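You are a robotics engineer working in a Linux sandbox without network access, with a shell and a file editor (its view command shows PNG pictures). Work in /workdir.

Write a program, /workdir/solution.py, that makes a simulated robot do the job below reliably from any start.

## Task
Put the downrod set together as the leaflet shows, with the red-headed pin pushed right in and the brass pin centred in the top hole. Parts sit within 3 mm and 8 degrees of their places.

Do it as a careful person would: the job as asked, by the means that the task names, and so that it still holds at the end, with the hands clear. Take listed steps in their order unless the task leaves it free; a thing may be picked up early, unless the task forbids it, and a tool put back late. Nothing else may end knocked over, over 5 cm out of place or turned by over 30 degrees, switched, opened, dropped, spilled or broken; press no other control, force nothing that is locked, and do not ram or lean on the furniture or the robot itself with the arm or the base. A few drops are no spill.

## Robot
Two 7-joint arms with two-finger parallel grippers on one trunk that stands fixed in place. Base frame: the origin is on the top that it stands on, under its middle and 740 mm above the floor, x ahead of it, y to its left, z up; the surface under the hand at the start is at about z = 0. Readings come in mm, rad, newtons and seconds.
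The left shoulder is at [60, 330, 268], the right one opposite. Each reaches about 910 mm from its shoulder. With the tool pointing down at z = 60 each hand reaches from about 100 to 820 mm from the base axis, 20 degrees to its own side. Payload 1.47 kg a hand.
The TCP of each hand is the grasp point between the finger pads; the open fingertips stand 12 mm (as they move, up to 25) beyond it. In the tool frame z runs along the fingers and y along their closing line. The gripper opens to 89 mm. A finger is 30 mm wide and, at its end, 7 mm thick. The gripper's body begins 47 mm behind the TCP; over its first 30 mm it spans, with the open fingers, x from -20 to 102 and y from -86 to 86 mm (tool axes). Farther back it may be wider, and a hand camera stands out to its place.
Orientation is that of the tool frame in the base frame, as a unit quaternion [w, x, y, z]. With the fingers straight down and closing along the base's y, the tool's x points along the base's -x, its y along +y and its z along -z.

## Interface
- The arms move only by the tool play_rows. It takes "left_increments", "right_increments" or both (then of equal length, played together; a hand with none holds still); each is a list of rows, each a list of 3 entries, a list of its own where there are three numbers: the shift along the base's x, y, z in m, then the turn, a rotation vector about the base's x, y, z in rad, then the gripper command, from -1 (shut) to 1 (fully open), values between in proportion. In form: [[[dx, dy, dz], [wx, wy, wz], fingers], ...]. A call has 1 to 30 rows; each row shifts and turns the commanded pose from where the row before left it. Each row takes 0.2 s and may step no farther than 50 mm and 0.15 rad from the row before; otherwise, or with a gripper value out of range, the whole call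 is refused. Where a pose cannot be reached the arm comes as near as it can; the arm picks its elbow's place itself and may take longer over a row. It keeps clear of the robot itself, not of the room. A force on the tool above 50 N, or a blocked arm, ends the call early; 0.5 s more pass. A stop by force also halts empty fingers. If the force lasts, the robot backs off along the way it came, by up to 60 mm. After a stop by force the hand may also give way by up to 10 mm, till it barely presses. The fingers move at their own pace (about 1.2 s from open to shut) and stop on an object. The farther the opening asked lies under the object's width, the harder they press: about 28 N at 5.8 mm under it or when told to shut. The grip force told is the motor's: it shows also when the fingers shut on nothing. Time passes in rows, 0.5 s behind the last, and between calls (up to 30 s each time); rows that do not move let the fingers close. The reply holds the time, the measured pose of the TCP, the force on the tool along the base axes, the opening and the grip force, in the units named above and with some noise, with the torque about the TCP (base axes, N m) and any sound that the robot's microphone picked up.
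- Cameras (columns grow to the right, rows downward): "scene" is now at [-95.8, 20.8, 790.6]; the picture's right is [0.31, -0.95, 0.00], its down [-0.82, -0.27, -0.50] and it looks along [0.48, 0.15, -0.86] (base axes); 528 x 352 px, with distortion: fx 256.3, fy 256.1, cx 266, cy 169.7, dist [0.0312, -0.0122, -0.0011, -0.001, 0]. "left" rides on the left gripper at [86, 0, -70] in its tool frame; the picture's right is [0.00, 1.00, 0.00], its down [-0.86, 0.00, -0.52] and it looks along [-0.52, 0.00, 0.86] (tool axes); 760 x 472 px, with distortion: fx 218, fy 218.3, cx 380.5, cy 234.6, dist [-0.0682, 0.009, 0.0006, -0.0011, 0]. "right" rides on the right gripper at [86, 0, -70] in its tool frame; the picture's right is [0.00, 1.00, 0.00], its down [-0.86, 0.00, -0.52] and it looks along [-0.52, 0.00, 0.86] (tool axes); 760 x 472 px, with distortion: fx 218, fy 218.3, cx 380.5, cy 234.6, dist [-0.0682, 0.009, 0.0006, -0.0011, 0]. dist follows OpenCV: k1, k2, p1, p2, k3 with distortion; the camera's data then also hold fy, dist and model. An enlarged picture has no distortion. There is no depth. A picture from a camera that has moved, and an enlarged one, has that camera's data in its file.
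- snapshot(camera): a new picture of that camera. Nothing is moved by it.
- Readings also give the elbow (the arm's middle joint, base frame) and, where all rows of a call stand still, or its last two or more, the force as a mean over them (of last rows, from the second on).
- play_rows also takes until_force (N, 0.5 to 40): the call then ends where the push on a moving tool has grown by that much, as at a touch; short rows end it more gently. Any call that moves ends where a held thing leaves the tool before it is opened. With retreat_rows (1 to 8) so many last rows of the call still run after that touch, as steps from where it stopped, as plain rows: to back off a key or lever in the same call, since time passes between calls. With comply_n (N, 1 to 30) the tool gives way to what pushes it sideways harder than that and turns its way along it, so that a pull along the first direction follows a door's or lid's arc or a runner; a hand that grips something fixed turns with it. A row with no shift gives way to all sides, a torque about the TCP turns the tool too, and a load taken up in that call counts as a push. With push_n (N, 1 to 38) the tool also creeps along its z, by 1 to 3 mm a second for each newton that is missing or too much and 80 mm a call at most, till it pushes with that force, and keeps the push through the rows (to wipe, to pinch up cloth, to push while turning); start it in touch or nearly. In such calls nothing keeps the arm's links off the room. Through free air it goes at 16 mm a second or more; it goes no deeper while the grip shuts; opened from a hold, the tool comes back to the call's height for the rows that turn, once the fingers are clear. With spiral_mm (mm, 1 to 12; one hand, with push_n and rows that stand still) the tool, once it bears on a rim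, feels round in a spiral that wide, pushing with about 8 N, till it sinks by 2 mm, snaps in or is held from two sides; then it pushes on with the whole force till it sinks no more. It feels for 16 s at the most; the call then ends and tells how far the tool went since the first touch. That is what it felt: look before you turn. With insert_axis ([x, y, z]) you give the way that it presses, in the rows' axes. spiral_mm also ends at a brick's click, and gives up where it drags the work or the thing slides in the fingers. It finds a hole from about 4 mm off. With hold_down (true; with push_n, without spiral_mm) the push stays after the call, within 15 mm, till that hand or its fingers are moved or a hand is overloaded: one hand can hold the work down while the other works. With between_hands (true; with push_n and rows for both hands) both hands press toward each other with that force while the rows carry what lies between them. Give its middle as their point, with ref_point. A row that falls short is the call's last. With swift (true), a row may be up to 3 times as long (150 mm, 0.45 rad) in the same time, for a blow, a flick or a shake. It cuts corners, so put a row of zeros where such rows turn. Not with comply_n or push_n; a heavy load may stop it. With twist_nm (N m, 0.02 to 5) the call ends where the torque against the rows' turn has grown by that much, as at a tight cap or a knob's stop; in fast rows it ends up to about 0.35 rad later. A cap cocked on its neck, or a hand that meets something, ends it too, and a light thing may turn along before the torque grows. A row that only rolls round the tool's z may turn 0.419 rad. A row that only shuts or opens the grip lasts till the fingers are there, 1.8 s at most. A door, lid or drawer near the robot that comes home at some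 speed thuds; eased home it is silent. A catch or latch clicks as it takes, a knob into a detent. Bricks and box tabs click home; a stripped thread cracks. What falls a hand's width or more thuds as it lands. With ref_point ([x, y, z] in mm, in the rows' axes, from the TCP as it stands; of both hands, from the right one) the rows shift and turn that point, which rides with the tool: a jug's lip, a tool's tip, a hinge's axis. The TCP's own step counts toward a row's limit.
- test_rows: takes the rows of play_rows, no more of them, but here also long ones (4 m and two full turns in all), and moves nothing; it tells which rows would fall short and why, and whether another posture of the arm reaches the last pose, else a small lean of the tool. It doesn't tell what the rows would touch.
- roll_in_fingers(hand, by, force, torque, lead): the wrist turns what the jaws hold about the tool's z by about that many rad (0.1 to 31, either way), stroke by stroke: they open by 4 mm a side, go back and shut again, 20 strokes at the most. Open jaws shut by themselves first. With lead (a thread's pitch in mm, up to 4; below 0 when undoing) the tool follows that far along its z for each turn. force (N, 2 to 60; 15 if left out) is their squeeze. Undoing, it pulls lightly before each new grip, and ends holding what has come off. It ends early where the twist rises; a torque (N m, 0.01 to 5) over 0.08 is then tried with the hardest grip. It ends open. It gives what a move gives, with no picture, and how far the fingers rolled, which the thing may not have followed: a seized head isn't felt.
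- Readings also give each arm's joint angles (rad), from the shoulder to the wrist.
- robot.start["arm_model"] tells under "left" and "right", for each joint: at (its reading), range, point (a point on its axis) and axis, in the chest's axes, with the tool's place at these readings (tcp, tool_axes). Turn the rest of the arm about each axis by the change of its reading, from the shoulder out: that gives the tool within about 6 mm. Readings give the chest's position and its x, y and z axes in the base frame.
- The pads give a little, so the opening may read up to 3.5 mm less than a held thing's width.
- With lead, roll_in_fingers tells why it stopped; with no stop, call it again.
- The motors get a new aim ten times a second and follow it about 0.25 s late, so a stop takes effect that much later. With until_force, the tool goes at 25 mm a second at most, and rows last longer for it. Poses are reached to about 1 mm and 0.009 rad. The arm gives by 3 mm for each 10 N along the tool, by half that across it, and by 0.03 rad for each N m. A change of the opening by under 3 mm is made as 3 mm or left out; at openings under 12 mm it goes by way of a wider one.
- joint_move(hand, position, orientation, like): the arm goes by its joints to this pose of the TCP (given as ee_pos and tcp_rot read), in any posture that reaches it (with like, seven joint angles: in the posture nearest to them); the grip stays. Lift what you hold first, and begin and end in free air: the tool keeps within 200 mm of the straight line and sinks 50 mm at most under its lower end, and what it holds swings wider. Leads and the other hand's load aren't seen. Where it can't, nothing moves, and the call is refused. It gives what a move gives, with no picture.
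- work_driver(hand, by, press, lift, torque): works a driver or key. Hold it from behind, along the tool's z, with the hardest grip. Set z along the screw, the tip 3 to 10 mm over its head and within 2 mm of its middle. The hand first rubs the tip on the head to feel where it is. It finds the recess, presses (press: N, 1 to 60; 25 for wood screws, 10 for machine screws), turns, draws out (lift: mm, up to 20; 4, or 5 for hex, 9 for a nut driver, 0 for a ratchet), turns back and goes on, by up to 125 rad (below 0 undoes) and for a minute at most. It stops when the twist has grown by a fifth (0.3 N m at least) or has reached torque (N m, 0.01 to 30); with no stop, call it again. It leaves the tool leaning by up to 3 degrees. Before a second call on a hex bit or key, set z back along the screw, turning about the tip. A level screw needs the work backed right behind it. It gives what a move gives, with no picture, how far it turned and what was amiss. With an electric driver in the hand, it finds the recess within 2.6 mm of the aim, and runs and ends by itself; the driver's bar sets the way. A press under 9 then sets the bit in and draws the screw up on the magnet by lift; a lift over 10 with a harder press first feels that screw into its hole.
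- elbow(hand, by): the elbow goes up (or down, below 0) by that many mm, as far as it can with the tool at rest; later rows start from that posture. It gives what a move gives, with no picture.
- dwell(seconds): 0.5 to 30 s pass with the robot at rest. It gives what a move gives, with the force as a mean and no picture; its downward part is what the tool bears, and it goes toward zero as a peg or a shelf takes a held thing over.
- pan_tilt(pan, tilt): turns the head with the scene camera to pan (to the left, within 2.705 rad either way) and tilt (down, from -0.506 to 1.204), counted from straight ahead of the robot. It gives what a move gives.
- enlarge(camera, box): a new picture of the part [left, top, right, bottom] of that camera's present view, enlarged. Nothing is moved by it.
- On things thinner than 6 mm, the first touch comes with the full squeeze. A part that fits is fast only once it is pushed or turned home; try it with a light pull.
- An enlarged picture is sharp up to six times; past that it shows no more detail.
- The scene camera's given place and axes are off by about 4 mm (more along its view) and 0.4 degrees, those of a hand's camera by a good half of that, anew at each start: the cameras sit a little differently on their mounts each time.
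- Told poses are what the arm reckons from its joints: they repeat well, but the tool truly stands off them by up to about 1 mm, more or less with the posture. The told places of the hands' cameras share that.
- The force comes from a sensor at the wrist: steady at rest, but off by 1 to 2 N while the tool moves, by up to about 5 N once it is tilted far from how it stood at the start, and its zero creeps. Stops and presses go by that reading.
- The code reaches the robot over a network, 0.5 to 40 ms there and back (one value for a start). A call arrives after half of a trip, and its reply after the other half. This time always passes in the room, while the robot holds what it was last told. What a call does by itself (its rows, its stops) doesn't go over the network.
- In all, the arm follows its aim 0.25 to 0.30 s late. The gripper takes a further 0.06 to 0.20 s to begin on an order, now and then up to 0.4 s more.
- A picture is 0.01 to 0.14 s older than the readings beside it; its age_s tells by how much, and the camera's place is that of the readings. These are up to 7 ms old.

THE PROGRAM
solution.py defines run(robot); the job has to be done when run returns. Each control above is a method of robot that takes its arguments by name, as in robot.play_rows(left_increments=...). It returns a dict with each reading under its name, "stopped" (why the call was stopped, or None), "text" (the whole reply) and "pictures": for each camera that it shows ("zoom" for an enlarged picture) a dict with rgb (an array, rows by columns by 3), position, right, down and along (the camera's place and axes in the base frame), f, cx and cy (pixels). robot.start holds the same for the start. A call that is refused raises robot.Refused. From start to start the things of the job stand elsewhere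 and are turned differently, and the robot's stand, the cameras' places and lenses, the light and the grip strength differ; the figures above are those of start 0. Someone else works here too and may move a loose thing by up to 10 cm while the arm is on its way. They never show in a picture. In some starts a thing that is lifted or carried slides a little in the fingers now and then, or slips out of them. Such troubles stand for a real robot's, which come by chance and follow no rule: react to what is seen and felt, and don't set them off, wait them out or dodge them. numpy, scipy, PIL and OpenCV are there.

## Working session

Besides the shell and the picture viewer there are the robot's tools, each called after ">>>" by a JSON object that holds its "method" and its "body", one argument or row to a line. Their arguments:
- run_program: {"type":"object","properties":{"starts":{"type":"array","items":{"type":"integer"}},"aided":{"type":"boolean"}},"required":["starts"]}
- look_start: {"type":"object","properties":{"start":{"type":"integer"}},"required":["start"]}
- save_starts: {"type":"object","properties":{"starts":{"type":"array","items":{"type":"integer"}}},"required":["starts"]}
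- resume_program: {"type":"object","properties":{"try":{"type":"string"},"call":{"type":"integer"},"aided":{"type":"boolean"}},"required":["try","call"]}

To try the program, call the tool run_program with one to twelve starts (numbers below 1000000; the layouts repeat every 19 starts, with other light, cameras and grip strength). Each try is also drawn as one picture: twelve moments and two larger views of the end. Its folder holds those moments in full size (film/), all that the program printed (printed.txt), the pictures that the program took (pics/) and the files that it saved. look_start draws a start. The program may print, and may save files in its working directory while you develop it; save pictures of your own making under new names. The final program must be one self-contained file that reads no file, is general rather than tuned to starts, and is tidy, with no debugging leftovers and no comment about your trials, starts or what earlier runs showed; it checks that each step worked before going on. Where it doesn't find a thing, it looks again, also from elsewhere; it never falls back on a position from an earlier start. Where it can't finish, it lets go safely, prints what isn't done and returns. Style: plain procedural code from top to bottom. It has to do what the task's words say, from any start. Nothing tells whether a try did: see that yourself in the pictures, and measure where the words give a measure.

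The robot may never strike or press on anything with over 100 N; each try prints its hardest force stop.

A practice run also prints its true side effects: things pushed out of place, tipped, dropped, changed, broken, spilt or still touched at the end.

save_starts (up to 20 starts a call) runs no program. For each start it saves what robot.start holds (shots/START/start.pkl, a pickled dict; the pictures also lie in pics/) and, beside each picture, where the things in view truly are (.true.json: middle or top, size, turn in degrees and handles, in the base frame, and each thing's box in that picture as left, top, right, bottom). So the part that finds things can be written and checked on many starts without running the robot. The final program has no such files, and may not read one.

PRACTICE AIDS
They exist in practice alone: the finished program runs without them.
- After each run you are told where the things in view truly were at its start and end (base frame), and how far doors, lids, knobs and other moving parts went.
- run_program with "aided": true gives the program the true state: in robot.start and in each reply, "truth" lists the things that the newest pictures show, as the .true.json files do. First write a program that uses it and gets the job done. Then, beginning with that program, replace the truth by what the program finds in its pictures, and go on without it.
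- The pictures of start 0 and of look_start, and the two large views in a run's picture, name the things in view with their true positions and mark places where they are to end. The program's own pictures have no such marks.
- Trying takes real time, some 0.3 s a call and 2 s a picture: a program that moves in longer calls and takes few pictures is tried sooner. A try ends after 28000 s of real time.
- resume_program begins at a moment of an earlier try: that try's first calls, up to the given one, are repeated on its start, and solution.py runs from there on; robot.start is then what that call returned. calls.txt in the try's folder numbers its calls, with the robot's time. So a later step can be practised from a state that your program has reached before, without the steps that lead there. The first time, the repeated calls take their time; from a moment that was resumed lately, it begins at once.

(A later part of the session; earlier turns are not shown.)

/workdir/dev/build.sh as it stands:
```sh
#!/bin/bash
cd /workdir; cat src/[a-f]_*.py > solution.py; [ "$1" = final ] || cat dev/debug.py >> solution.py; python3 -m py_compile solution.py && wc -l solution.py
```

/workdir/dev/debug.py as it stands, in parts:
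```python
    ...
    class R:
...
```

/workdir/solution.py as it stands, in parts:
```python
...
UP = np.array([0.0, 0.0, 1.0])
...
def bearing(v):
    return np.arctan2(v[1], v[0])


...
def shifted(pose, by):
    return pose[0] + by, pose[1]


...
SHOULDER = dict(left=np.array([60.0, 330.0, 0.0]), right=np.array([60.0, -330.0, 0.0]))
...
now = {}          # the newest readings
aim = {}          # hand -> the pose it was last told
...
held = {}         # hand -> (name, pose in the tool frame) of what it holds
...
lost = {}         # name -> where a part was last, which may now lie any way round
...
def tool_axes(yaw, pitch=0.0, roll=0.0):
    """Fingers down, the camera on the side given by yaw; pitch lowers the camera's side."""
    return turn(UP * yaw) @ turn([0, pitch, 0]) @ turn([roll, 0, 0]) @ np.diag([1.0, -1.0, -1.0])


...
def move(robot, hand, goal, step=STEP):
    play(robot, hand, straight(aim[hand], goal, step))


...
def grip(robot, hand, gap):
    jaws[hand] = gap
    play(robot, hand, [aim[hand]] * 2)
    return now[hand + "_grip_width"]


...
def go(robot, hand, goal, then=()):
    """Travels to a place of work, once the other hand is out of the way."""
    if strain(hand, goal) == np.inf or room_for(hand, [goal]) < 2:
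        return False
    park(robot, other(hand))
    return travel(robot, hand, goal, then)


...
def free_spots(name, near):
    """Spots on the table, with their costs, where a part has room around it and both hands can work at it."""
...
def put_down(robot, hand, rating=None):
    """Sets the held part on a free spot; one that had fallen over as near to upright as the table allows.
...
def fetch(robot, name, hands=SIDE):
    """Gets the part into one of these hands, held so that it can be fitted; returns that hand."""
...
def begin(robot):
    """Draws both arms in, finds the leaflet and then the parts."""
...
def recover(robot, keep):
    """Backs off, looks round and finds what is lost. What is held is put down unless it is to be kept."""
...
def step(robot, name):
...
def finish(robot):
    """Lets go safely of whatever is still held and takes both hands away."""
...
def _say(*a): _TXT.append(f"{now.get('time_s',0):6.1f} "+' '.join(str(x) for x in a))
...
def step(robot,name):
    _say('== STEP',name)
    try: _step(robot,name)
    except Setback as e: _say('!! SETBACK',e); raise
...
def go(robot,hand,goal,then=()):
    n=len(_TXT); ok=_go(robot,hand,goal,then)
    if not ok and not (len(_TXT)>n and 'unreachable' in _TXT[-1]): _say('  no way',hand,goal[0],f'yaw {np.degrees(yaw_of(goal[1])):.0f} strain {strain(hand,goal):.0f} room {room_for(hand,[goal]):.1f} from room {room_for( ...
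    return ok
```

```bash
cd /workdir && cat dev/exp_drop.py; grep -h -E "attitude (cover|coupling|cup|ring) measure" runs/02*_start*/log.txt | awk '{print $3, $(NF-2),$(NF-1),$NF}' | sed 's/\]//' | awk '{print $1, ($NF>0.9?"up":($NF<-0.9?"inverted":"side"))}' | sort | uniq -c
```

```text
import pickle
def tidy_elbow(robot,hand):
    q=now[hand+"_joint angles"]
    if abs(q[2])>0.5:
        now.update(robot.elbow(hand=hand,by=300)); _say('  elbow',np.round(q,1),'->',np.round(now[hand+"_joint angles"],1),pose_of(hand)[0]-aim[hand][0])
    q=now[hand+"_joint angles"]
    if abs(q[2])>0.5 and aim[hand][0][2]>180:
        o,a=aim[hand]; like=[-bearing(o-SHOULDER[hand]),q[1]*np.cos(q[2]),0,q[3],0,q[5],q[6]]
        x,y,z,w=Rotation.from_matrix(a).as_quat()
        try:
            now.update(robot.joint_move(hand=hand,position=o.tolist(),orientation=[w,x,y,z],like=[float(v) for v in like])); _say('  joint_move',np.round(q,1),'->',np.round(now[hand+"_joint angles"],1),pose_of(hand)[0]-aim[hand][0],now['text'][:100])
        except robot.Refused as e: _say('refused',e)
_go=go
def go(robot,hand,goal,then=()):
    ok=_go(robot,hand,goal,then)
    if ok: tidy_elbow(robot,hand)
    return ok
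def _run(robot):
    rng=np.random.default_rng(int(robot.start['left_ee_pos'][0]*10))
    begin(robot)
    _say([k for k in now]); _say(now['text'])
    set_coupling(robot)
    data=[]
    for name in ('rod','cover','ball','cup','coupling','ring'):
        try:
            hand,_=pick(robot,name)
            for spot in free_spots(name,aim[hand][0])[[0,10,30,60]]:
                if go(robot,hand,(spot+UP*(150 if name=='rod' else rng.uniform(90,130)),tool_axes(bearing(spot-SHOULDER[hand])+rng.uniform(-0.8,0.8),-rng.uniform(0.9,1.2)))): break
            held.pop(hand); grip(robot,hand,88); parts[name]=(spot,LEVEL)
            move(robot,hand,shifted(aim[hand],UP*100))
            jaws[hand]=20
            shots=[]
            for d,z,tw in (((0,0),300,0),((30,60),200,0.8),((0,0),140,-0.5)):
                if go(robot,hand,(spot+[*d,z],tool_axes(tw))):
                    r=robot.enlarge(camera=hand, box=[180, 25, 580, 273]); v=hand_view(hand,r["pictures"]["zoom"]); v.pop('log')
                    truth=r.get('truth') or now.get('truth'); truth=truth['things'] if isinstance(truth,dict) else truth
                    t=[x for x in truth if x['name']==dict(rod='short downrod',cover='coupling cover',ball='hanger ball',cup='ceiling cup',coupling='motor coupling',ring='trim ring')[name]]
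                    z2=None
                    if t:
                        z2=look(robot,hand,np.array(t[0]['centre'],float),90 if name=='rod' else 65); z2.pop('log'); parts[name]=(flat(t[0]['centre']),LEVEL)
                    shots.append(dict(view=v,close=z2,truth=t))
            data.append(dict(name=name,shots=shots,parts=dict(parts),world=dict(world)))
            pickle.dump(data,open('drops.pkl','wb'))
        except Setback as e:
            _say('!!',e); held.clear(); way_out.clear()
     23 coupling up
     15 cover up
      6 cup up
      1 ring inverted
     17 ring up
```

```bash
cd /workdir && cat > dev/exp_tumble.py <<'E'

def _run(robot):
    rng=np.random.default_rng(int(robot.start['left_ee_pos'][0]*10+robot.start['right_ee_pos'][1]*10)%100000)
    begin(robot)
    def persist(label,f):
        for k in range(6):
            try:
                if k: recover(robot,keep=k%3!=2)
                f(); return True
            except (Setback,robot.Refused) as e:
                _say('!! SETBACK',e); print(label,'setback:',e)
        print(label,'GAVE UP'); return False
    persist('start',lambda:step(robot,'coupling'))
    for name in EXP:
        _say('== DROP',name)
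        t0=now['time_s']
        try:
            hand=fetch(robot,name)
            for spot,_ in free_spots(name,aim[hand][0]):
                if go(robot,hand,(spot+UP*rng.uniform(110,150),tool_axes(bearing(spot-SHOULDER[hand])+rng.choice([-1.5,1.5]),rng.choice([-1,1])*rng.uniform(0.7,1.2)))): break
            held.pop(hand); grip(robot,hand,88); lost[name]=spot
            move(robot,hand,shifted(aim[hand],UP*60))
        except Setback as e:
            print(name,'(before drop)',e)
        n=len(_TXT); t0=now['time_s']
        def again():
            recover(robot,True); put_down(robot,fetch(robot,name))
        ok=persist(name,again)
        att=[l[l.index('axis'):] for l in _TXT[n:] if f'attitude {name} measure' in l][:1]
        print(name,att,'takes',sum('take '+name in l for l in _TXT[n:]),'ok' if ok else 'FAILED',f"{now['time_s']-t0:.0f}s")
    finish(robot)
EXP=['ball','cover','ball','coupling','ball','cover','ball']
E
dev/build.sh && python3 - <<'E'
s=open('/workdir/solution.py').read()
s+=open('/workdir/dev/exp_tumble.py').read()
open('/workdir/solution.py','w').write(s)
E
```

```text
2082 solution.py
```

>>> {"method": "run_program", "body": {
  "starts": [32,27,26,33,35,38],
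  "aided": true
}}

```text
start 32: the program ran to its end; ended at 634 s after 401 calls; force stops 0; side effects: none; picture: runs/027_start32/film.png
truly, at the start (base frame, mm): motor coupling middle [353.0, -120.0, 18.0], turned -72.0 degrees; short downrod middle [370.0, 155.0, 73.0], turned -60.0 degrees; red-headed pin middle [188.0, -163.0, 5.0], turned 27.0 degrees; coupling cover middle [283.0, 61.0, 23.0], turned -179.0 degrees; trim ring middle [138.0, 82.0, 6.0], turned 71.0 degrees; ceiling cup middle [222.0, -397.0, 23.0], turned -82.0 degrees; hanger ball middle [233.0, -89.0, 15.0], turned 157.0 degrees; brass pin middle [429.0, -201.0, 3.0], turned 5.0 degrees; downrod leaflet middle [598.0, -75.0, 133.0], turned -84.0 degrees
truly, at the end (base frame, mm): motor coupling middle [350.0, 0.0, 18.0], turned 0.0 degrees; short downrod middle [370.0, 155.0, 73.0], turned -60.0 degrees; red-headed pin middle [188.0, -163.0, 5.0], turned 27.0 degrees; coupling cover middle [229.0, 160.0, 23.0], turned -179.0 degrees; trim ring middle [135.0, 81.0, 6.0], turned 76.0 degrees; ceiling cup middle [222.0, -397.0, 23.0], turned -82.0 degrees; hanger ball middle [209.0, -40.0, 15.0], turned 107.0 degrees; brass pin middle [429.0, -201.0, 3.0], turned 5.0 degrees
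ball ['axis [-0.01 -0.    1.  ]'] takes 1 ok 41s
cover ['axis [0.01 0.01 1.  ]'] takes 1 ok 36s
ball ['axis [ 0.   -0.01  1.  ]'] takes 1 ok 43s
coupling ['axis [0.   0.01 1.  ]'] takes 1 ok 41s
ball ['axis [ 0.76 -0.6   0.23]'] takes 2 ok 90s
cover ['axis [0.01 0.01 1.  ]'] takes 1 ok 52s
ball ['axis [0. 0. 1.]'] takes 1 ok 38s

start 27: the program ran to its end; ended at 718 s after 432 calls; force stops 0; side effects: none; picture: runs/027_start27/film.png
truly, at the start (base frame, mm): motor coupling middle [310.0, 264.0, 18.0], turned -53.0 degrees; short downrod middle [320.0, 505.0, 73.0], turned -60.0 degrees; red-headed pin middle [207.0, -13.0, 5.0], turned 39.0 degrees; coupling cover middle [125.0, 441.0, 23.0], turned 2.0 degrees; trim ring middle [149.0, 225.0, 6.0], turned -144.0 degrees; ceiling cup middle [366.0, 85.0, 23.0], turned -73.0 degrees; hanger ball middle [426.0, 275.0, 15.0], turned 72.0 degrees; downrod leaflet middle [592.0, 300.0, 133.0], turned -93.0 degrees
truly, at the end (base frame, mm): motor coupling middle [200.0, -140.0, 18.0], turned -165.0 degrees; short downrod middle [320.0, 505.0, 73.0], turned -60.0 degrees; red-headed pin middle [207.0, -13.0, 5.0], turned 39.0 degrees; coupling cover middle [299.0, -60.0, 23.0], turned -93.0 degrees; trim ring middle [149.0, 225.0, 6.0], turned -144.0 degrees; ceiling cup middle [366.0, 85.0, 23.0], turned -73.0 degrees; hanger ball middle [299.0, 270.0, 15.0], turned 95.0 degrees; brass pin middle [100.0, 150.0, 3.0], turned 90.0 degrees; downrod leaflet middle [592.0, 300.0, 133.0], turned -93.0 degrees
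ball ['axis [ 0.  0. -1.]'] takes 2 ok 91s
cover ['axis [0.02 0.03 1.  ]'] takes 1 ok 44s
ball ['axis [-0.   -0.01 -1.  ]'] takes 2 ok 94s
coupling ['axis [ 0.01 -0.    1.  ]'] takes 1 ok 49s
ball ['axis [-0.01 -0.    1.  ]'] takes 1 ok 34s
cover ['axis [-0.    0.01  1.  ]'] takes 1 ok 43s
ball ['axis [-0.01  0.    1.  ]'] takes 1 ok 41s

start 26: the program ran to its end; ended at 6996 s after 2984 calls; force stops 0; side effects: none; picture: runs/027_start26/film.png
truly, at the start (base frame, mm): motor coupling middle [212.0, 96.0, 18.0], turned -106.0 degrees; short downrod middle [370.0, 255.0, 73.0], turned -60.0 degrees; red-headed pin middle [260.0, -115.0, 8.0], turned 177.0 degrees; coupling cover middle [351.0, 104.0, 23.0], turned -83.0 degrees; trim ring middle [161.0, 262.0, 6.0], turned 128.0 degrees; ceiling cup middle [377.0, -161.0, 23.0], turned -60.0 degrees; hanger ball middle [174.0, -109.0, 15.0], turned 143.0 degrees; brass pin middle [389.0, 13.0, 3.0], turned -37.0 degrees; downrod leaflet middle [596.0, -3.0, 133.0], turned -94.0 degrees
truly, at the end (base frame, mm): motor coupling middle [181.0, 120.0, 18.0], turned -90.0 degrees; short downrod middle [370.0, 255.0, 73.0], turned -60.0 degrees; red-headed pin middle [260.0, -115.0, 8.0], turned 177.0 degrees; coupling cover middle [283.0, 31.0, 23.0], turned -144.0 degrees; trim ring middle [161.0, 262.0, 6.0], turned 128.0 degrees; ceiling cup middle [396.0, -186.0, 23.0], turned -62.0 degrees; hanger ball middle [352.0, -130.0, 21.0], turned -55.0 degrees; brass pin middle [389.0, 13.0, 3.0], turned -37.0 degrees
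side); the commanded pose is now the measured one
cover setback: stopped in row 12 (right hand): the arm was blocked (hand on something outside); the commanded pose is now the measured one
cover setback: stopped in row 11 (right hand): the arm was blocked (hand on something outside); the commanded pose is now the measured one
cover GAVE UP
cover [] takes 0 FAILED 91s
ball (before drop) stopped in row 11 (right hand): the arm was blocked (hand on something outside); the commanded pose is now the measured one
ball setback: stopped in row 11 (right hand): the arm was blocked (hand on something outside); the commanded pose is now the measured one
ball setback: stopped in row 12 (right hand): the arm was blocked (hand on something outside); the commanded pose is now the measured one
ball setback: the hanger ball slipped out of the fingers
ball setback: the hanger ball met something above the table
ball setback: the hanger ball met something above the table
ball setback: the hanger ball met something above the table
ball GAVE UP
ball ['axis [ 0. -0. -1.]'] takes 1 FAILED 112s
coupling (before drop) the hanger ball met something above the table
coupling setback: the hanger ball met something above the table
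coupling setback: the hanger ball met something above the table
coupling setback: the hanger ball met something above the table
coupling setback: the hanger ball met something above the table
coupling setback: the hanger ball slipped out of the fingers
coupling [] takes 1 ok 129s
ball (before drop) the ceiling cup slipped out of the fingers
ball setback: cannot find the hanger ball
ball setback: cannot find the hanger ball
ball setback: cannot find the hanger ball
ball setback: cannot find the hanger ball
ball setback: cannot find the hanger ball
ball setback: cannot find the hanger ball
ball GAVE UP
ball [] takes 0 FAILED 1734s
cover setback: cannot find the hanger ball
cover setback: cannot find the hanger ball
cover setback: cannot find the hanger ball
cover setback: cannot find the hanger ball
cover setback: cannot find the hanger ball
cover setback: cannot find the hanger ball
cover GAVE UP
cover [] takes 0 FAILED 2116s
ball (before drop) cannot find the hanger ball
ball setback: cannot find the hanger ball
ball setback: cannot find the hanger ball
ball setback: cannot find the hanger ball
ball setback: cannot find the hanger ball
ball setback: cannot find the hanger ball
ball setback: cannot find the hanger ball
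ball GAVE UP
ball [] takes 0 FAILED 2182s

start 33: the program ran to its end; ended at 691 s after 422 calls; force stops 0; side effects: none; picture: runs/027_start33/film.png
truly, at the start (base frame, mm): motor coupling middle [362.0, 53.0, 18.0], turned -4.0 degrees; short downrod middle [320.0, 455.0, 73.0], turned -60.0 degrees; red-headed pin middle [212.0, 76.0, 16.0], turned -90.0 degrees; coupling cover middle [207.0, 336.0, 23.0], turned -14.0 degrees; trim ring middle [250.0, 203.0, 6.0], turned -165.0 degrees; ceiling cup middle [118.0, 205.0, 23.0], turned -2.0 degrees; hanger ball middle [105.0, 61.0, 15.0], turned -130.0 degrees; brass pin middle [356.0, 189.0, 3.0], turned 53.0 degrees; downrod leaflet middle [554.0, 242.0, 133.0], turned -82.0 degrees
truly, at the end (base frame, mm): motor coupling middle [310.0, -80.0, 18.0], turned 164.0 degrees; short downrod middle [320.0, 455.0, 73.0], turned -60.0 degrees; red-headed pin middle [212.0, 76.0, 16.0], turned -90.0 degrees; coupling cover middle [160.0, -108.0, 23.0], turned -42.0 degrees; trim ring middle [250.0, 203.0, 6.0], turned -165.0 degrees; ceiling cup middle [118.0, 205.0, 23.0], turned -2.0 degrees; hanger ball middle [370.0, 20.0, 15.0], turned -150.0 degrees; brass pin middle [356.0, 189.0, 3.0], turned 53.0 degrees; downrod leaflet middle [554.0, 242.0, 133.0], turned -82.0 degrees
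ball ['axis [ 0.  0. -1.]'] takes 2 ok 85s
cover ['axis [ 0.02 -0.01  1.  ]'] takes 1 ok 54s
ball ['axis [-0. -0.  1.]'] takes 1 ok 70s
coupling ['axis [0. 0. 1.]'] takes 1 ok 44s
ball ['axis [-0.01 -0.    1.  ]'] takes 1 ok 45s
cover ['axis [-0.    0.02  1.  ]'] takes 1 ok 44s
ball ['axis [-0.  0.  1.]'] takes 1 ok 41s

start 35: the program ran to its end; ended at 1125 s after 1024 calls; force stops 0; side effects: dr bell is still touched; dr coupling is still touched; picture: runs/027_start35/film.png
truly, at the start (base frame, mm): motor coupling middle [382.0, 180.0, 18.0], turned 32.0 degrees; short downrod middle [320.0, 405.0, 73.0], turned -60.0 degrees; red-headed pin middle [208.0, 95.0, 5.0], turned 8.0 degrees; trim ring middle [76.0, 192.0, 6.0], turned 88.0 degrees; ceiling cup middle [332.0, -98.0, 23.0], turned -153.0 degrees; hanger ball middle [142.0, -26.0, 15.0], turned -99.0 degrees; brass pin middle [216.0, 203.0, 3.0], turned 76.0 degrees; downrod leaflet middle [585.0, 65.0, 133.0], turned -94.0 degrees
truly, at the end (base frame, mm): 
 takes 1 ok 43s
ball setback: no hand can reach the hanger ball
ball setback: no hand can reach the hanger ball
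ball setback: no hand can reach the hanger ball
ball setback: no hand can reach the hanger ball
ball setback: no hand can reach the hanger ball
ball setback: no hand can reach the hanger ball
ball GAVE UP
ball [] takes 0 FAILED 71s
coupling ['axis [ 0.   -0.01  1.  ]'] takes 1 ok 74s
ball (before drop) no hand can reach the hanger ball
ball setback: no hand can reach the hanger ball
ball setback: no hand can reach the hanger ball
ball setback: no hand can reach the hanger ball
ball setback: no hand can reach the hanger ball
ball setback: no hand can reach the hanger ball
ball setback: no hand can reach the hanger ball
ball GAVE UP
ball [] takes 0 FAILED 56s
cover setback: the cover met something above the table
cover setback: the cover met something above the table
cover setback: the cover met something above the table
cover setback: the cover met something above the table
cover setback: stopped in row 6 (left hand): the arm was blocked; the commanded pose is now the measured one
cover setback: stopped in row 8 (left hand): the arm was blocked (forearm on something outside); the commanded pose is now the measured one
cover GAVE UP
cover ['axis [-0.25  0.33 -0.91]'] takes 5 FAILED 453s
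ball (before drop) stopped in row 3 (left hand): the arm was blocked (forearm on something outside); the commanded pose is now the measured one
ball setback: stopped in row 9 (left hand): the arm was blocked (forearm on something outside); the commanded pose is now the measured one
ball setback: the left arm fell short of its pose
ball setback: the left arm fell short of its pose
ball setback: stopped in row 9 (left hand): the arm was blocked; the commanded pose is now the measured one
ball setback: stopped in row 3 (left hand): the arm was blocked (forearm on something outside); the commanded pose is now the measured one
ball setback: stopped in row 6 (left hand): the arm was blocked (forearm on something outside); the commanded pose is now the measured one
ball GAVE UP
ball [] takes 0 FAILED 50s
stopped in row 6 (left hand): the arm was blocked (forearm on something outside); the commanded pose is now the measured one
stopped in row 8 (left hand): the arm was blocked (forearm on something outside); the commanded pose is now the measured one
stopped in row 2 (left hand): the arm was blocked (forearm on something outside); the commanded pose is now the measured one

start 38: the program ran to its end; ended at 1922 s after 1061 calls; force stops 0; side effects: none; picture: runs/027_start38/film.png
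truly, at the start (base frame, mm): motor coupling middle [408.0, 221.0, 18.0], turned -171.0 degrees; short downrod middle [370.0, 405.0, 73.0], turned -60.0 degrees; red-headed pin middle [428.0, 70.0, 5.0], turned -121.0 degrees; coupling cover middle [204.0, 430.0, 23.0], turned 135.0 degrees; trim ring middle [300.0, 315.0, 6.0], turned 62.0 degrees; ceiling cup middle [410.0, -83.0, 23.0], turned -43.0 degrees; hanger ball middle [190.0, 142.0, 15.0], turned -90.0 degrees; brass pin middle [302.0, 54.0, 6.0], turned -131.0 degrees; downrod leaflet middle [613.0, 196.0, 133.0], turned -93.0 degrees
truly, at the end (base frame, mm): motor coupling middle [191.0, -119.0, 18.0], turned 44.0 degrees; short downrod middle [370.0, 405.0, 73.0], turned -60.0 degrees; red-headed pin middle [428.0, 70.0, 5.0], turned -121.0 degrees; coupling cover middle [83.0, 59.0, 29.0], turned -6.0 degrees; trim ring middle [300.0, 316.0, 6.0], turned 62.0 degrees; ceiling cup middle [410.0, -83.0, 23.0], turned -43.0 degrees; hanger ball middle [290.0, 180.0, 15.0], turned 52.0 degrees; brass pin middle [302.0, 54.0, 6.0], turned -131.0 degrees
ball ['axis [ 0. -0. -1.]'] takes 2 ok 105s
cover ['axis [-0.02  0.01  1.  ]'] takes 1 ok 42s
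ball (before drop) the fingers closed to 0 mm, not on the hanger ball
ball [] takes 1 ok 32s
coupling ['axis [ 0.01 -0.    1.  ]'] takes 1 ok 46s
ball ['axis [0.   0.01 1.  ]'] takes 1 ok 43s
cover setback: could not get the right hold of the cover
cover setback: could not get to the cover
cover setback: could not get to the cover
cover setback: could not get to the cover
cover setback: could not get to the cover
cover setback: could not get to the cover
cover GAVE UP
cover ['axis [-0.01  0.   -1.  ]'] takes 13 FAILED 1281s
ball ['axis [0. 0. 1.]'] takes 1 ok 80s
```

```bash
cd /workdir && n=$(grep -n -m1 "blocked" runs/027_start26/log.txt | cut -d: -f1); sed -n "$((n-22)),$((n+3))p" runs/027_start26/log.txt | grep -v "fit ball put_down" | cut -c1-215; head -12 runs/027_start26/printed.txt | cut -c1-130
```

```text
 159.1 r move<take 1 [415.9 -80.   85.4] yaw 60 lean 0 F [0.1, 0.2, -0.4] w 68.0 q [ 0.6  0.1  0.   2.4 -0.   0.7 -0.4]  
 162.6 r feel<take 13 [416.1 -80.8  24.1] yaw 60 lean 0 F [0.1, -0.1, -0.2] w 68.0 q [ 0.6  0.3 -0.   2.4  0.   0.5 -0.5]  
 164.6 r grip<take 2 [416.2 -80.8  24.2] yaw 60 lean 0 F [0.1, 0.3, -0.2] w 45.2 q [ 0.6  0.3 -0.   2.4  0.   0.5 -0.5]  
 166.2 r move<back_off 3 [415.9 -80.7  69.8] yaw 60 lean 0 F [0.1, 0.0, -0.7] w 45.2 q [ 0.6  0.2 -0.   2.4  0.   0.6 -0.4]  
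 171.2 r put_down<fetch 14 [311.4 -22.6  85.9] yaw 15 lean 72 F [0.3, -0.2, 0.0] w 44.9 q [ 1.7  0.8 -0.1  2.7  1.2 -1.3  0.3]  
 172.6 r move<put_down 1 [311.2 -22.6  80.8] yaw 15 lean 72 F [0.4, -0.5, -0.1] w 44.9 q [ 1.7  0.8 -0.1  2.7  1.2 -1.3  0.3]  
 175.2 r feel<put_down 10 [311.8 -21.7  37.8] yaw 15 lean 72 F [0.5, -0.2, -0.2] w 44.9 q [ 1.7  1.  -0.1  2.6  1.2 -1.3  0.4] stopped in row 11 (right hand): the arm was blocked (hand on something outside); the com
 175.2 !! SETBACK stopped in row 11 (right hand): the arm was blocked (hand on something outside); the commanded pose is now the measured one
 176.6 r grip<retreat 2 [311.8 -21.8  37.8] yaw 15 lean 72 F [0.6, -0.3, -0.3] w 44.9 q [ 1.7  1.  -0.1  2.6  1.2 -1.3  0.4]  
 178.3 r move<back_off 4 [311.7 -23.   91.1] yaw 15 lean 72 F [0.3, -0.2, -0.1] w 44.9 q [ 1.7  0.7 -0.1  2.7  1.2 -1.3  0.3]  
ball setback: stopped in row 11 (right hand): the arm was blocked (hand on something outside); the commanded pose is now the measu
ball setback: stopped in row 12 (right hand): the arm was blocked (hand on something outside); the commanded pose is now the measu
ball setback: stopped in row 12 (right hand): the arm was blocked (hand on something outside); the commanded pose is now the measu
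ball setback: stopped in row 12 (right hand): the arm was blocked (hand on something outside); the commanded pose is now the measu
ball setback: stopped in row 11 (right hand): the arm was blocked (hand on something outside); the commanded pose is now the measu
ball setback: stopped in row 11 (right hand): the arm was blocked (hand on something outside); the commanded pose is now the measu
ball GAVE UP
ball ['axis [ 0. -0. -1.]'] takes 1 FAILED 110s
cover (before drop) stopped in row 11 (right hand): the arm was blocked (hand on something outside); the commanded pose is now the
cover setback: stopped in row 12 (right hand): the arm was blocked (hand on something outside); the commanded pose is now the meas
cover setback: stopped in row 11 (right hand): the arm was blocked (hand on something outside); the commanded pose is now the meas
cover setback: stopped in row 11 (right hand): the arm was blocked (hand on something outside); the commanded pose is now the meas
```

```bash
cd /workdir && grep -E "DROP|attitude (cover|ball) measure|take (cover|ball)|SETBACK|feel<put_down|move<put_down" runs/027_start35/log.txt | awk '$1>230' | cut -c1-190 | uniq -f1 | head -44
```

```text
 236.5   attitude ball measure<close_in # [26, 27] 0.67 mid [177.03 -93.49  15.64] axis [-0.    0.01  1.  ]
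 236.5   take ball {'cost': 0.0, 'room': 30.0, 'direct': 1.0}
 251.3 l move<put_down 1 [ 150.1 -109.9   91.1] yaw -76 lean 0 F [-0.3, 0.0, -0.1] w 45.5 q [ 0.5  0.2  0.8  2.3 -0.2  0.7  0.2]  
 254.6 l feel<put_down 11 [ 149.4 -110.3   41.1] yaw -76 lean 0 F [-0.3, 0.3, 0.4] w 45.5 q [ 0.6  0.4  0.7  2.3 -0.4  0.6  0.3] stopped in row 13 (left hand): the force on the tool changed 
 258.1 == DROP cover
 268.9   take cover {'cost': 12.5, 'room': 29.6, 'direct': 1.0}
 302.8   attitude cover measure<close_in # [36] 0.54 mid [314.37 266.06  27.34] axis [-0.01  0.01  1.  ]
 309.9   attitude cover measure<close_in # [36, 37] 0.67 mid [312.89 267.98  23.13] axis [ 0.01 -0.01  1.  ]
 309.9   take cover {'cost': 0.0, 'room': 30.0, 'direct': 1.0}
 323.9 l move<put_down 1 [249.7 149.6 110.7] yaw -45 lean 1 F [-0.4, -0.1, -0.1] w 33.6 q [ 0.9 -0.6 -0.2  2.9 -0.2  0.8  0.1]  
 327.0 l feel<put_down 11 [249.9 150.   60.2] yaw -45 lean 1 F [-0.3, -0.4, 1.1] w 33.6 q [ 0.9 -0.4 -0.2  3.  -0.2  0.5  0.1]  
 330.5 == DROP ball
 336.7   take ball {'cost': 0.0, 'room': 30.0, 'direct': 1.0}
 364.7 !! SETBACK no hand can reach the hanger ball
 424.1 == DROP coupling
 519.8 l move<put_down 1 [360.3  80.3  90.8] yaw -39 lean 0 F [0.0, 0.1, -2.2] w 31.8 q [ 0.4 -0.   0.3  2.5  0.   0.7  0. ]  
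 522.7 l feel<put_down 10 [359.9  80.   41.2] yaw -39 lean 0 F [0.2, 0.2, -2.3] w 31.8 q [ 0.4  0.1  0.3  2.5 -0.1  0.5  0.1]  
 526.0 == DROP ball
 536.2 !! SETBACK no hand can reach the hanger ball
 581.5 == DROP cover
 592.0   take cover {'cost': 0.0, 'room': 26.9, 'direct': 1.0}
 723.8   attitude cover measure<close_in # [93] 0.51 mid [230.84  37.1   27.94] axis [-0.25  0.33 -0.91]
 729.4   attitude cover measure<close_in # [93, 94] 0.58 mid [232.    37.12  31.31] axis [-0.28  0.31 -0.91]
 729.4   take cover {'cost': 77.6, 'room': 15.0, 'direct': 0.0}
 749.0 l move<put_down 1 [ 184.2 -101.9  102.7] yaw 30 lean 55 F [2.4, -1.1, -0.1] w 79.4 q [0.5 0.3 0.4 2.3 1.  1.1 0.7]  
 752.0 l feel<put_down 10 [ 184.2 -102.4   52.8] yaw 30 lean 55 F [2.9, -0.7, -0.3] w 79.4 q [0.5 0.5 0.4 2.2 1.  1.  0.6]  
 767.2   attitude cover measure<close_in # [99] 0.57 mid [ 119.94 -141.46   23.59] axis [-0. -0. -1.]
 774.1   attitude cover measure<close_in # [99, 100] 0.56 mid [ 119.73 -141.71   23.12] axis [-0.01 -0.01 -1.  ]
 774.1   take cover {'cost': 71.0, 'room': 27.7, 'direct': 0.0}
 798.2 l move<put_down 1 [ 185.5 -105.    93.8] yaw -161 lean 80 F [3.4, -0.8, 0.3] w 78.8 q [ 1.1  0.7 -0.4  1.9  1.3  1.8 -2.7]  
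 799.6 l feel<put_down 10 [ 185.5 -104.7   83.4] yaw -160 lean 80 F [3.5, -1.0, -0.1] w 78.8 q [ 1.1  0.8 -0.4  1.9  1.3  1.8 -2.8] stopped in row 4 (left hand): the force on the tool change
 799.6 !! SETBACK the cover met something above the table
 813.6 l move<put_down 1 [180.8 -97.   93.6] yaw -130 lean 80 F [3.1, -1.5, -0.7] w 78.8 q [ 0.8  0.4 -0.   2.4  1.6  1.4 -2.8]  
 816.5 l feel<put_down 10 [181.  -96.7  44.2] yaw -130 lean 80 F [3.1, -1.6, -0.3] w 78.8 q [ 0.8  0.6 -0.   2.3  1.6  1.4 -2.9]  
 836.2   attitude cover measure<close_in # [109] 0.56 mid [ 124.51 -160.66   23.79] axis [-0. -0. -1.]
 843.9   attitude cover measure<close_in # [109, 110] 0.57 mid [ 124.29 -160.96   23.32] axis [-0.   -0.01 -1.  ]
 843.9   take cover {'cost': 71.0, 'room': 27.3, 'direct': 0.0}
 867.3 l move<put_down 1 [ 196.8 -114.4   93.4] yaw -160 lean 80 F [3.8, -0.8, 0.2] w 79.1 q [ 1.   0.7 -0.2  1.9  1.2  1.7 -2.7]  
 869.1 l feel<put_down 10 [ 197.1 -114.2   69.7] yaw -160 lean 80 F [3.9, 1.3, 4.0] w 79.1 q [ 1.   0.8 -0.2  1.8  1.2  1.7 -2.7] stopped in row 7 (left hand): the force on the tool changed 
 869.1 !! SETBACK the cover met something above the table
 879.1 l move<put_down 1 [ 191.  -106.6   94.1] yaw -130 lean 80 F [3.4, -1.6, -0.5] w 79.1 q [ 1.   0.5 -0.2  2.4  1.6  1.5 -2.8]  
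 882.2 l feel<put_down 11 [ 191.3 -106.7   43.2] yaw -130 lean 80 F [3.1, -1.5, -0.4] w 79.1 q [ 1.   0.6 -0.2  2.3  1.7  1.5 -2.9]  
 922.4   attitude cover measure<close_in # [120] 0.54 mid [ 135.59 -172.77   23.12] axis [-0.01  0.   -1.  ]
 927.7   attitude cover measure<close_in # [120, 121] 0.56 mid [ 135.55 -172.71   22.93] axis [-0.01 -0.   -1.  ]
```

```bash
cd /workdir && cat > dev/fk.py <<'E'
import pickle,numpy as np
from scipy.spatial.transform import Rotation as R
np.set_printoptions(precision=1,suppress=True)
s=pickle.load(open('/workdir/shots/0/start.pkl','rb'))
def fk(hand,q):
    m=s['arm_model'][hand]; P=np.array(m['point']+[m['tcp']],float); A=np.array(m['axis']+np.array(m['tool_axes']).tolist(),float)
    for i in range(7):
        r=R.from_rotvec(A[i]*(q[i]-m['at'][i])).as_matrix()
        P[i+1:]=(P[i+1:]-P[i])@r.T+P[i]; A[i+1:]=A[i+1:]@r.T
    return P+[0,0,267.9],A
if __name__=='__main__':
    for h,q in [('right',[1.7,1.0,-0.1,2.6,1.2,-1.3,0.4]),('left',[1.,0.8,-0.2,1.8,1.2,1.7,-2.7]),('left',[0,0.4,-0.1,2.6,1.4,1.3,-3.0])]:
        P,A=fk(h,q); print(h,'elbow',P[3],'W1',P[4],'W2',P[6],'tcp',P[7],'z',A[9].round(2).tolist(),'x',A[7].round(2).tolist())
E
python3 dev/fk.py; grep -E "scan #" runs/027_start26/log.txt | awk '$1<172' | tail -4 | cut -c1-250; grep -E "scan #" runs/027_start35/log.txt | awk '$1>340 && $1<370' | tail -3 | cut -c1-250;  awk '$1>340 && $1<366' runs/027_start35/log.txt | grep -E "attitude|no way|unreach" | cut -c1-150 | head -8
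```

```text
right elbow [ 29.8 -56.8 382.2] W1 [  64.5 -135.7   41.9] W2 [163.5 -70.2  75. ] tcp [299.9 -30.5  27.4] z [0.91, 0.26, -0.32] x [0.28, 0.17, 0.95]
left elbow [201.7 128.6 435.2] W1 [389.1 -34.1 186.6] W2 [323.1 -91.3  99.7] tcp [ 184.  -137.1   68.3] z [-0.93, -0.31, -0.21] x [-0.2, -0.05, 0.98]
left elbow [222.2 335.3 517.5] W1 [346.2 359.5 189.8] W2 [354.3 291.8  87.2] tcp [348.7 150.2  38.5] z [-0.04, -0.95, -0.32] x [-0.01, -0.32, 0.95]
 143.6   attitude ball find_fallen<scan # [17] 0.80 mid [414.92 -80.54  15.85] axis [-0.02  0.01 -1.  ]
 143.6   scan # 17 {'cup': [376.0, -161.0], 'ball': [415.0, -81.0]} (array([ 288.94, -124.7 ]), 0)
 148.9   attitude ball find_fallen<scan # [18] 0.75 mid [415.64 -79.99  15.72] axis [ 0.   -0.01 -1.  ]
 148.9   scan # 18 {'red': [256.0, -118.0], 'brass': [387.0, 14.0], 'ball': [416.0, -80.0]} (array([ 289.64, -124.21]), 0)
 364.7   attitude ball find_fallen<scan # [44] 0.61 mid [24.36 60.43 22.05] axis [-0.9  -0.02  0.44]
 364.7   attitude ball find_fallen<scan # [44] 0.52 mid [338.98  86.16  40.08] axis [0.03 0.81 0.59]
 364.7   scan # 44 {'cup': [333.0, -99.0], 'red': [209.0, 93.0], 'ball': [56.0, -169.0]} (array([240.88,  23.37]), 0)
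 344.6   no way left [ 150.   -110.    137.61] yaw 8 strain inf room 30.0 from room 30.0
 354.3   no way left [ 160. -150.  260.] yaw 0 strain 9 room 30.0 from room 30.0
 354.3   no way left [ 160. -150.  260.] yaw 57 strain 13 room 30.0 from room 30.0
 354.3   unreachable (row 21: the arm would meet the other arm/21) left [ 160. -150.  260.] yaw -57 lean 0
 354.3   unreachable (row 21: the arm would meet the other arm/21) left [ 160. -150.  260.] yaw -57 lean 0
 354.3   unreachable (row 21: the arm would meet the other arm/21) left [ 160. -150.  260.] yaw -57 lean 0
 354.3   no way left [145.72 -81.47 260.  ] yaw 0 strain 8 room 30.0 from room 30.0
 354.3   no way left [145.72 -81.47 260.  ] yaw 57 strain 11 room 30.0 from room 30.0
```

```bash
cd /workdir && awk '$1>354.4 && $1<378' runs/027_start35/log.txt | grep -v "attitude" | cut -c1-150 | awk '{k=$2$3$7$8$9$10; c[k]++; if(c[k]<3) print}' | head -30; awk '$1>354.4 && $1<365' runs/027_start35/log.txt | grep -c -E "no way|unreach"
```

```text
 363.8 l search<recover 21 [146.8 -82.3 259.5] yaw -57 lean 0 F [-0.1, -0.1, 0.3] w 87.5 q [ 0.7 -0.2  0.6  2.1  0.1  1.2  0.2]  
 364.7   scan # 44 {'cup': [333.0, -99.0], 'red': [209.0, 93.0], 'ball': [56.0, -169.0]} (array([240.88,  23.37]), 0)
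 364.7   unreachable (row 12: the arm would meet the other arm/25) left [  55.83 -169.47   24.19] yaw 180 lean 0
 364.7   unreachable (row 12: the arm would meet the other arm/25) left [  55.83 -169.47   24.19] yaw 180 lean 0
 364.7   no way left [  85.83 -117.5   185.54] yaw 150 strain 19 room 1.5 from room 30.0
 364.7   no way left [  25.83 -117.5   185.54] yaw -150 strain 29 room 0.7 from room 30.0
 364.7   no way left [  25.83 -117.5   185.54] yaw 30 strain 31 room 0.7 from room 30.0
 364.7 !! SETBACK no hand can reach the hanger ball
 369.7 l recover<persist 1 [146.6 -81.9 279.8] yaw -57 lean 0 F [-0.3, -0.1, 0.2] w 67.5 q [ 0.7 -0.2  0.6  2.1  0.1  1.2  0.2]  
 370.5   scan # 45 {'cup': [333.0, -99.0], 'brass': [216.0, 202.0], 'red': [209.0, 96.0], 'cover': [250.0, 149.0], 'ball': [56.0, -170.0]} (array([241
 375.9 l recover<again 1 [146.5 -82.  279.7] yaw -57 lean 0 F [-0.2, -0.1, 0.2] w 67.5 q [ 0.7 -0.2  0.6  2.1  0.1  1.2  0.2]  
 376.7   scan # 46 {'cup': [333.0, -99.0], 'brass': [216.0, 203.0], 'red': [210.0, 93.0], 'cover': [250.0, 149.0], 'ball': [56.0, -170.0]} (array([241
 376.7   no way left [  85.93 -117.58  185.5 ] yaw 150 strain 19 room 1.6 from room 30.0
 376.7   no way left [  25.93 -117.58  185.5 ] yaw -150 strain 29 room 0.8 from room 30.0
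 376.7 !! SETBACK no hand can reach the hanger ball
25
```

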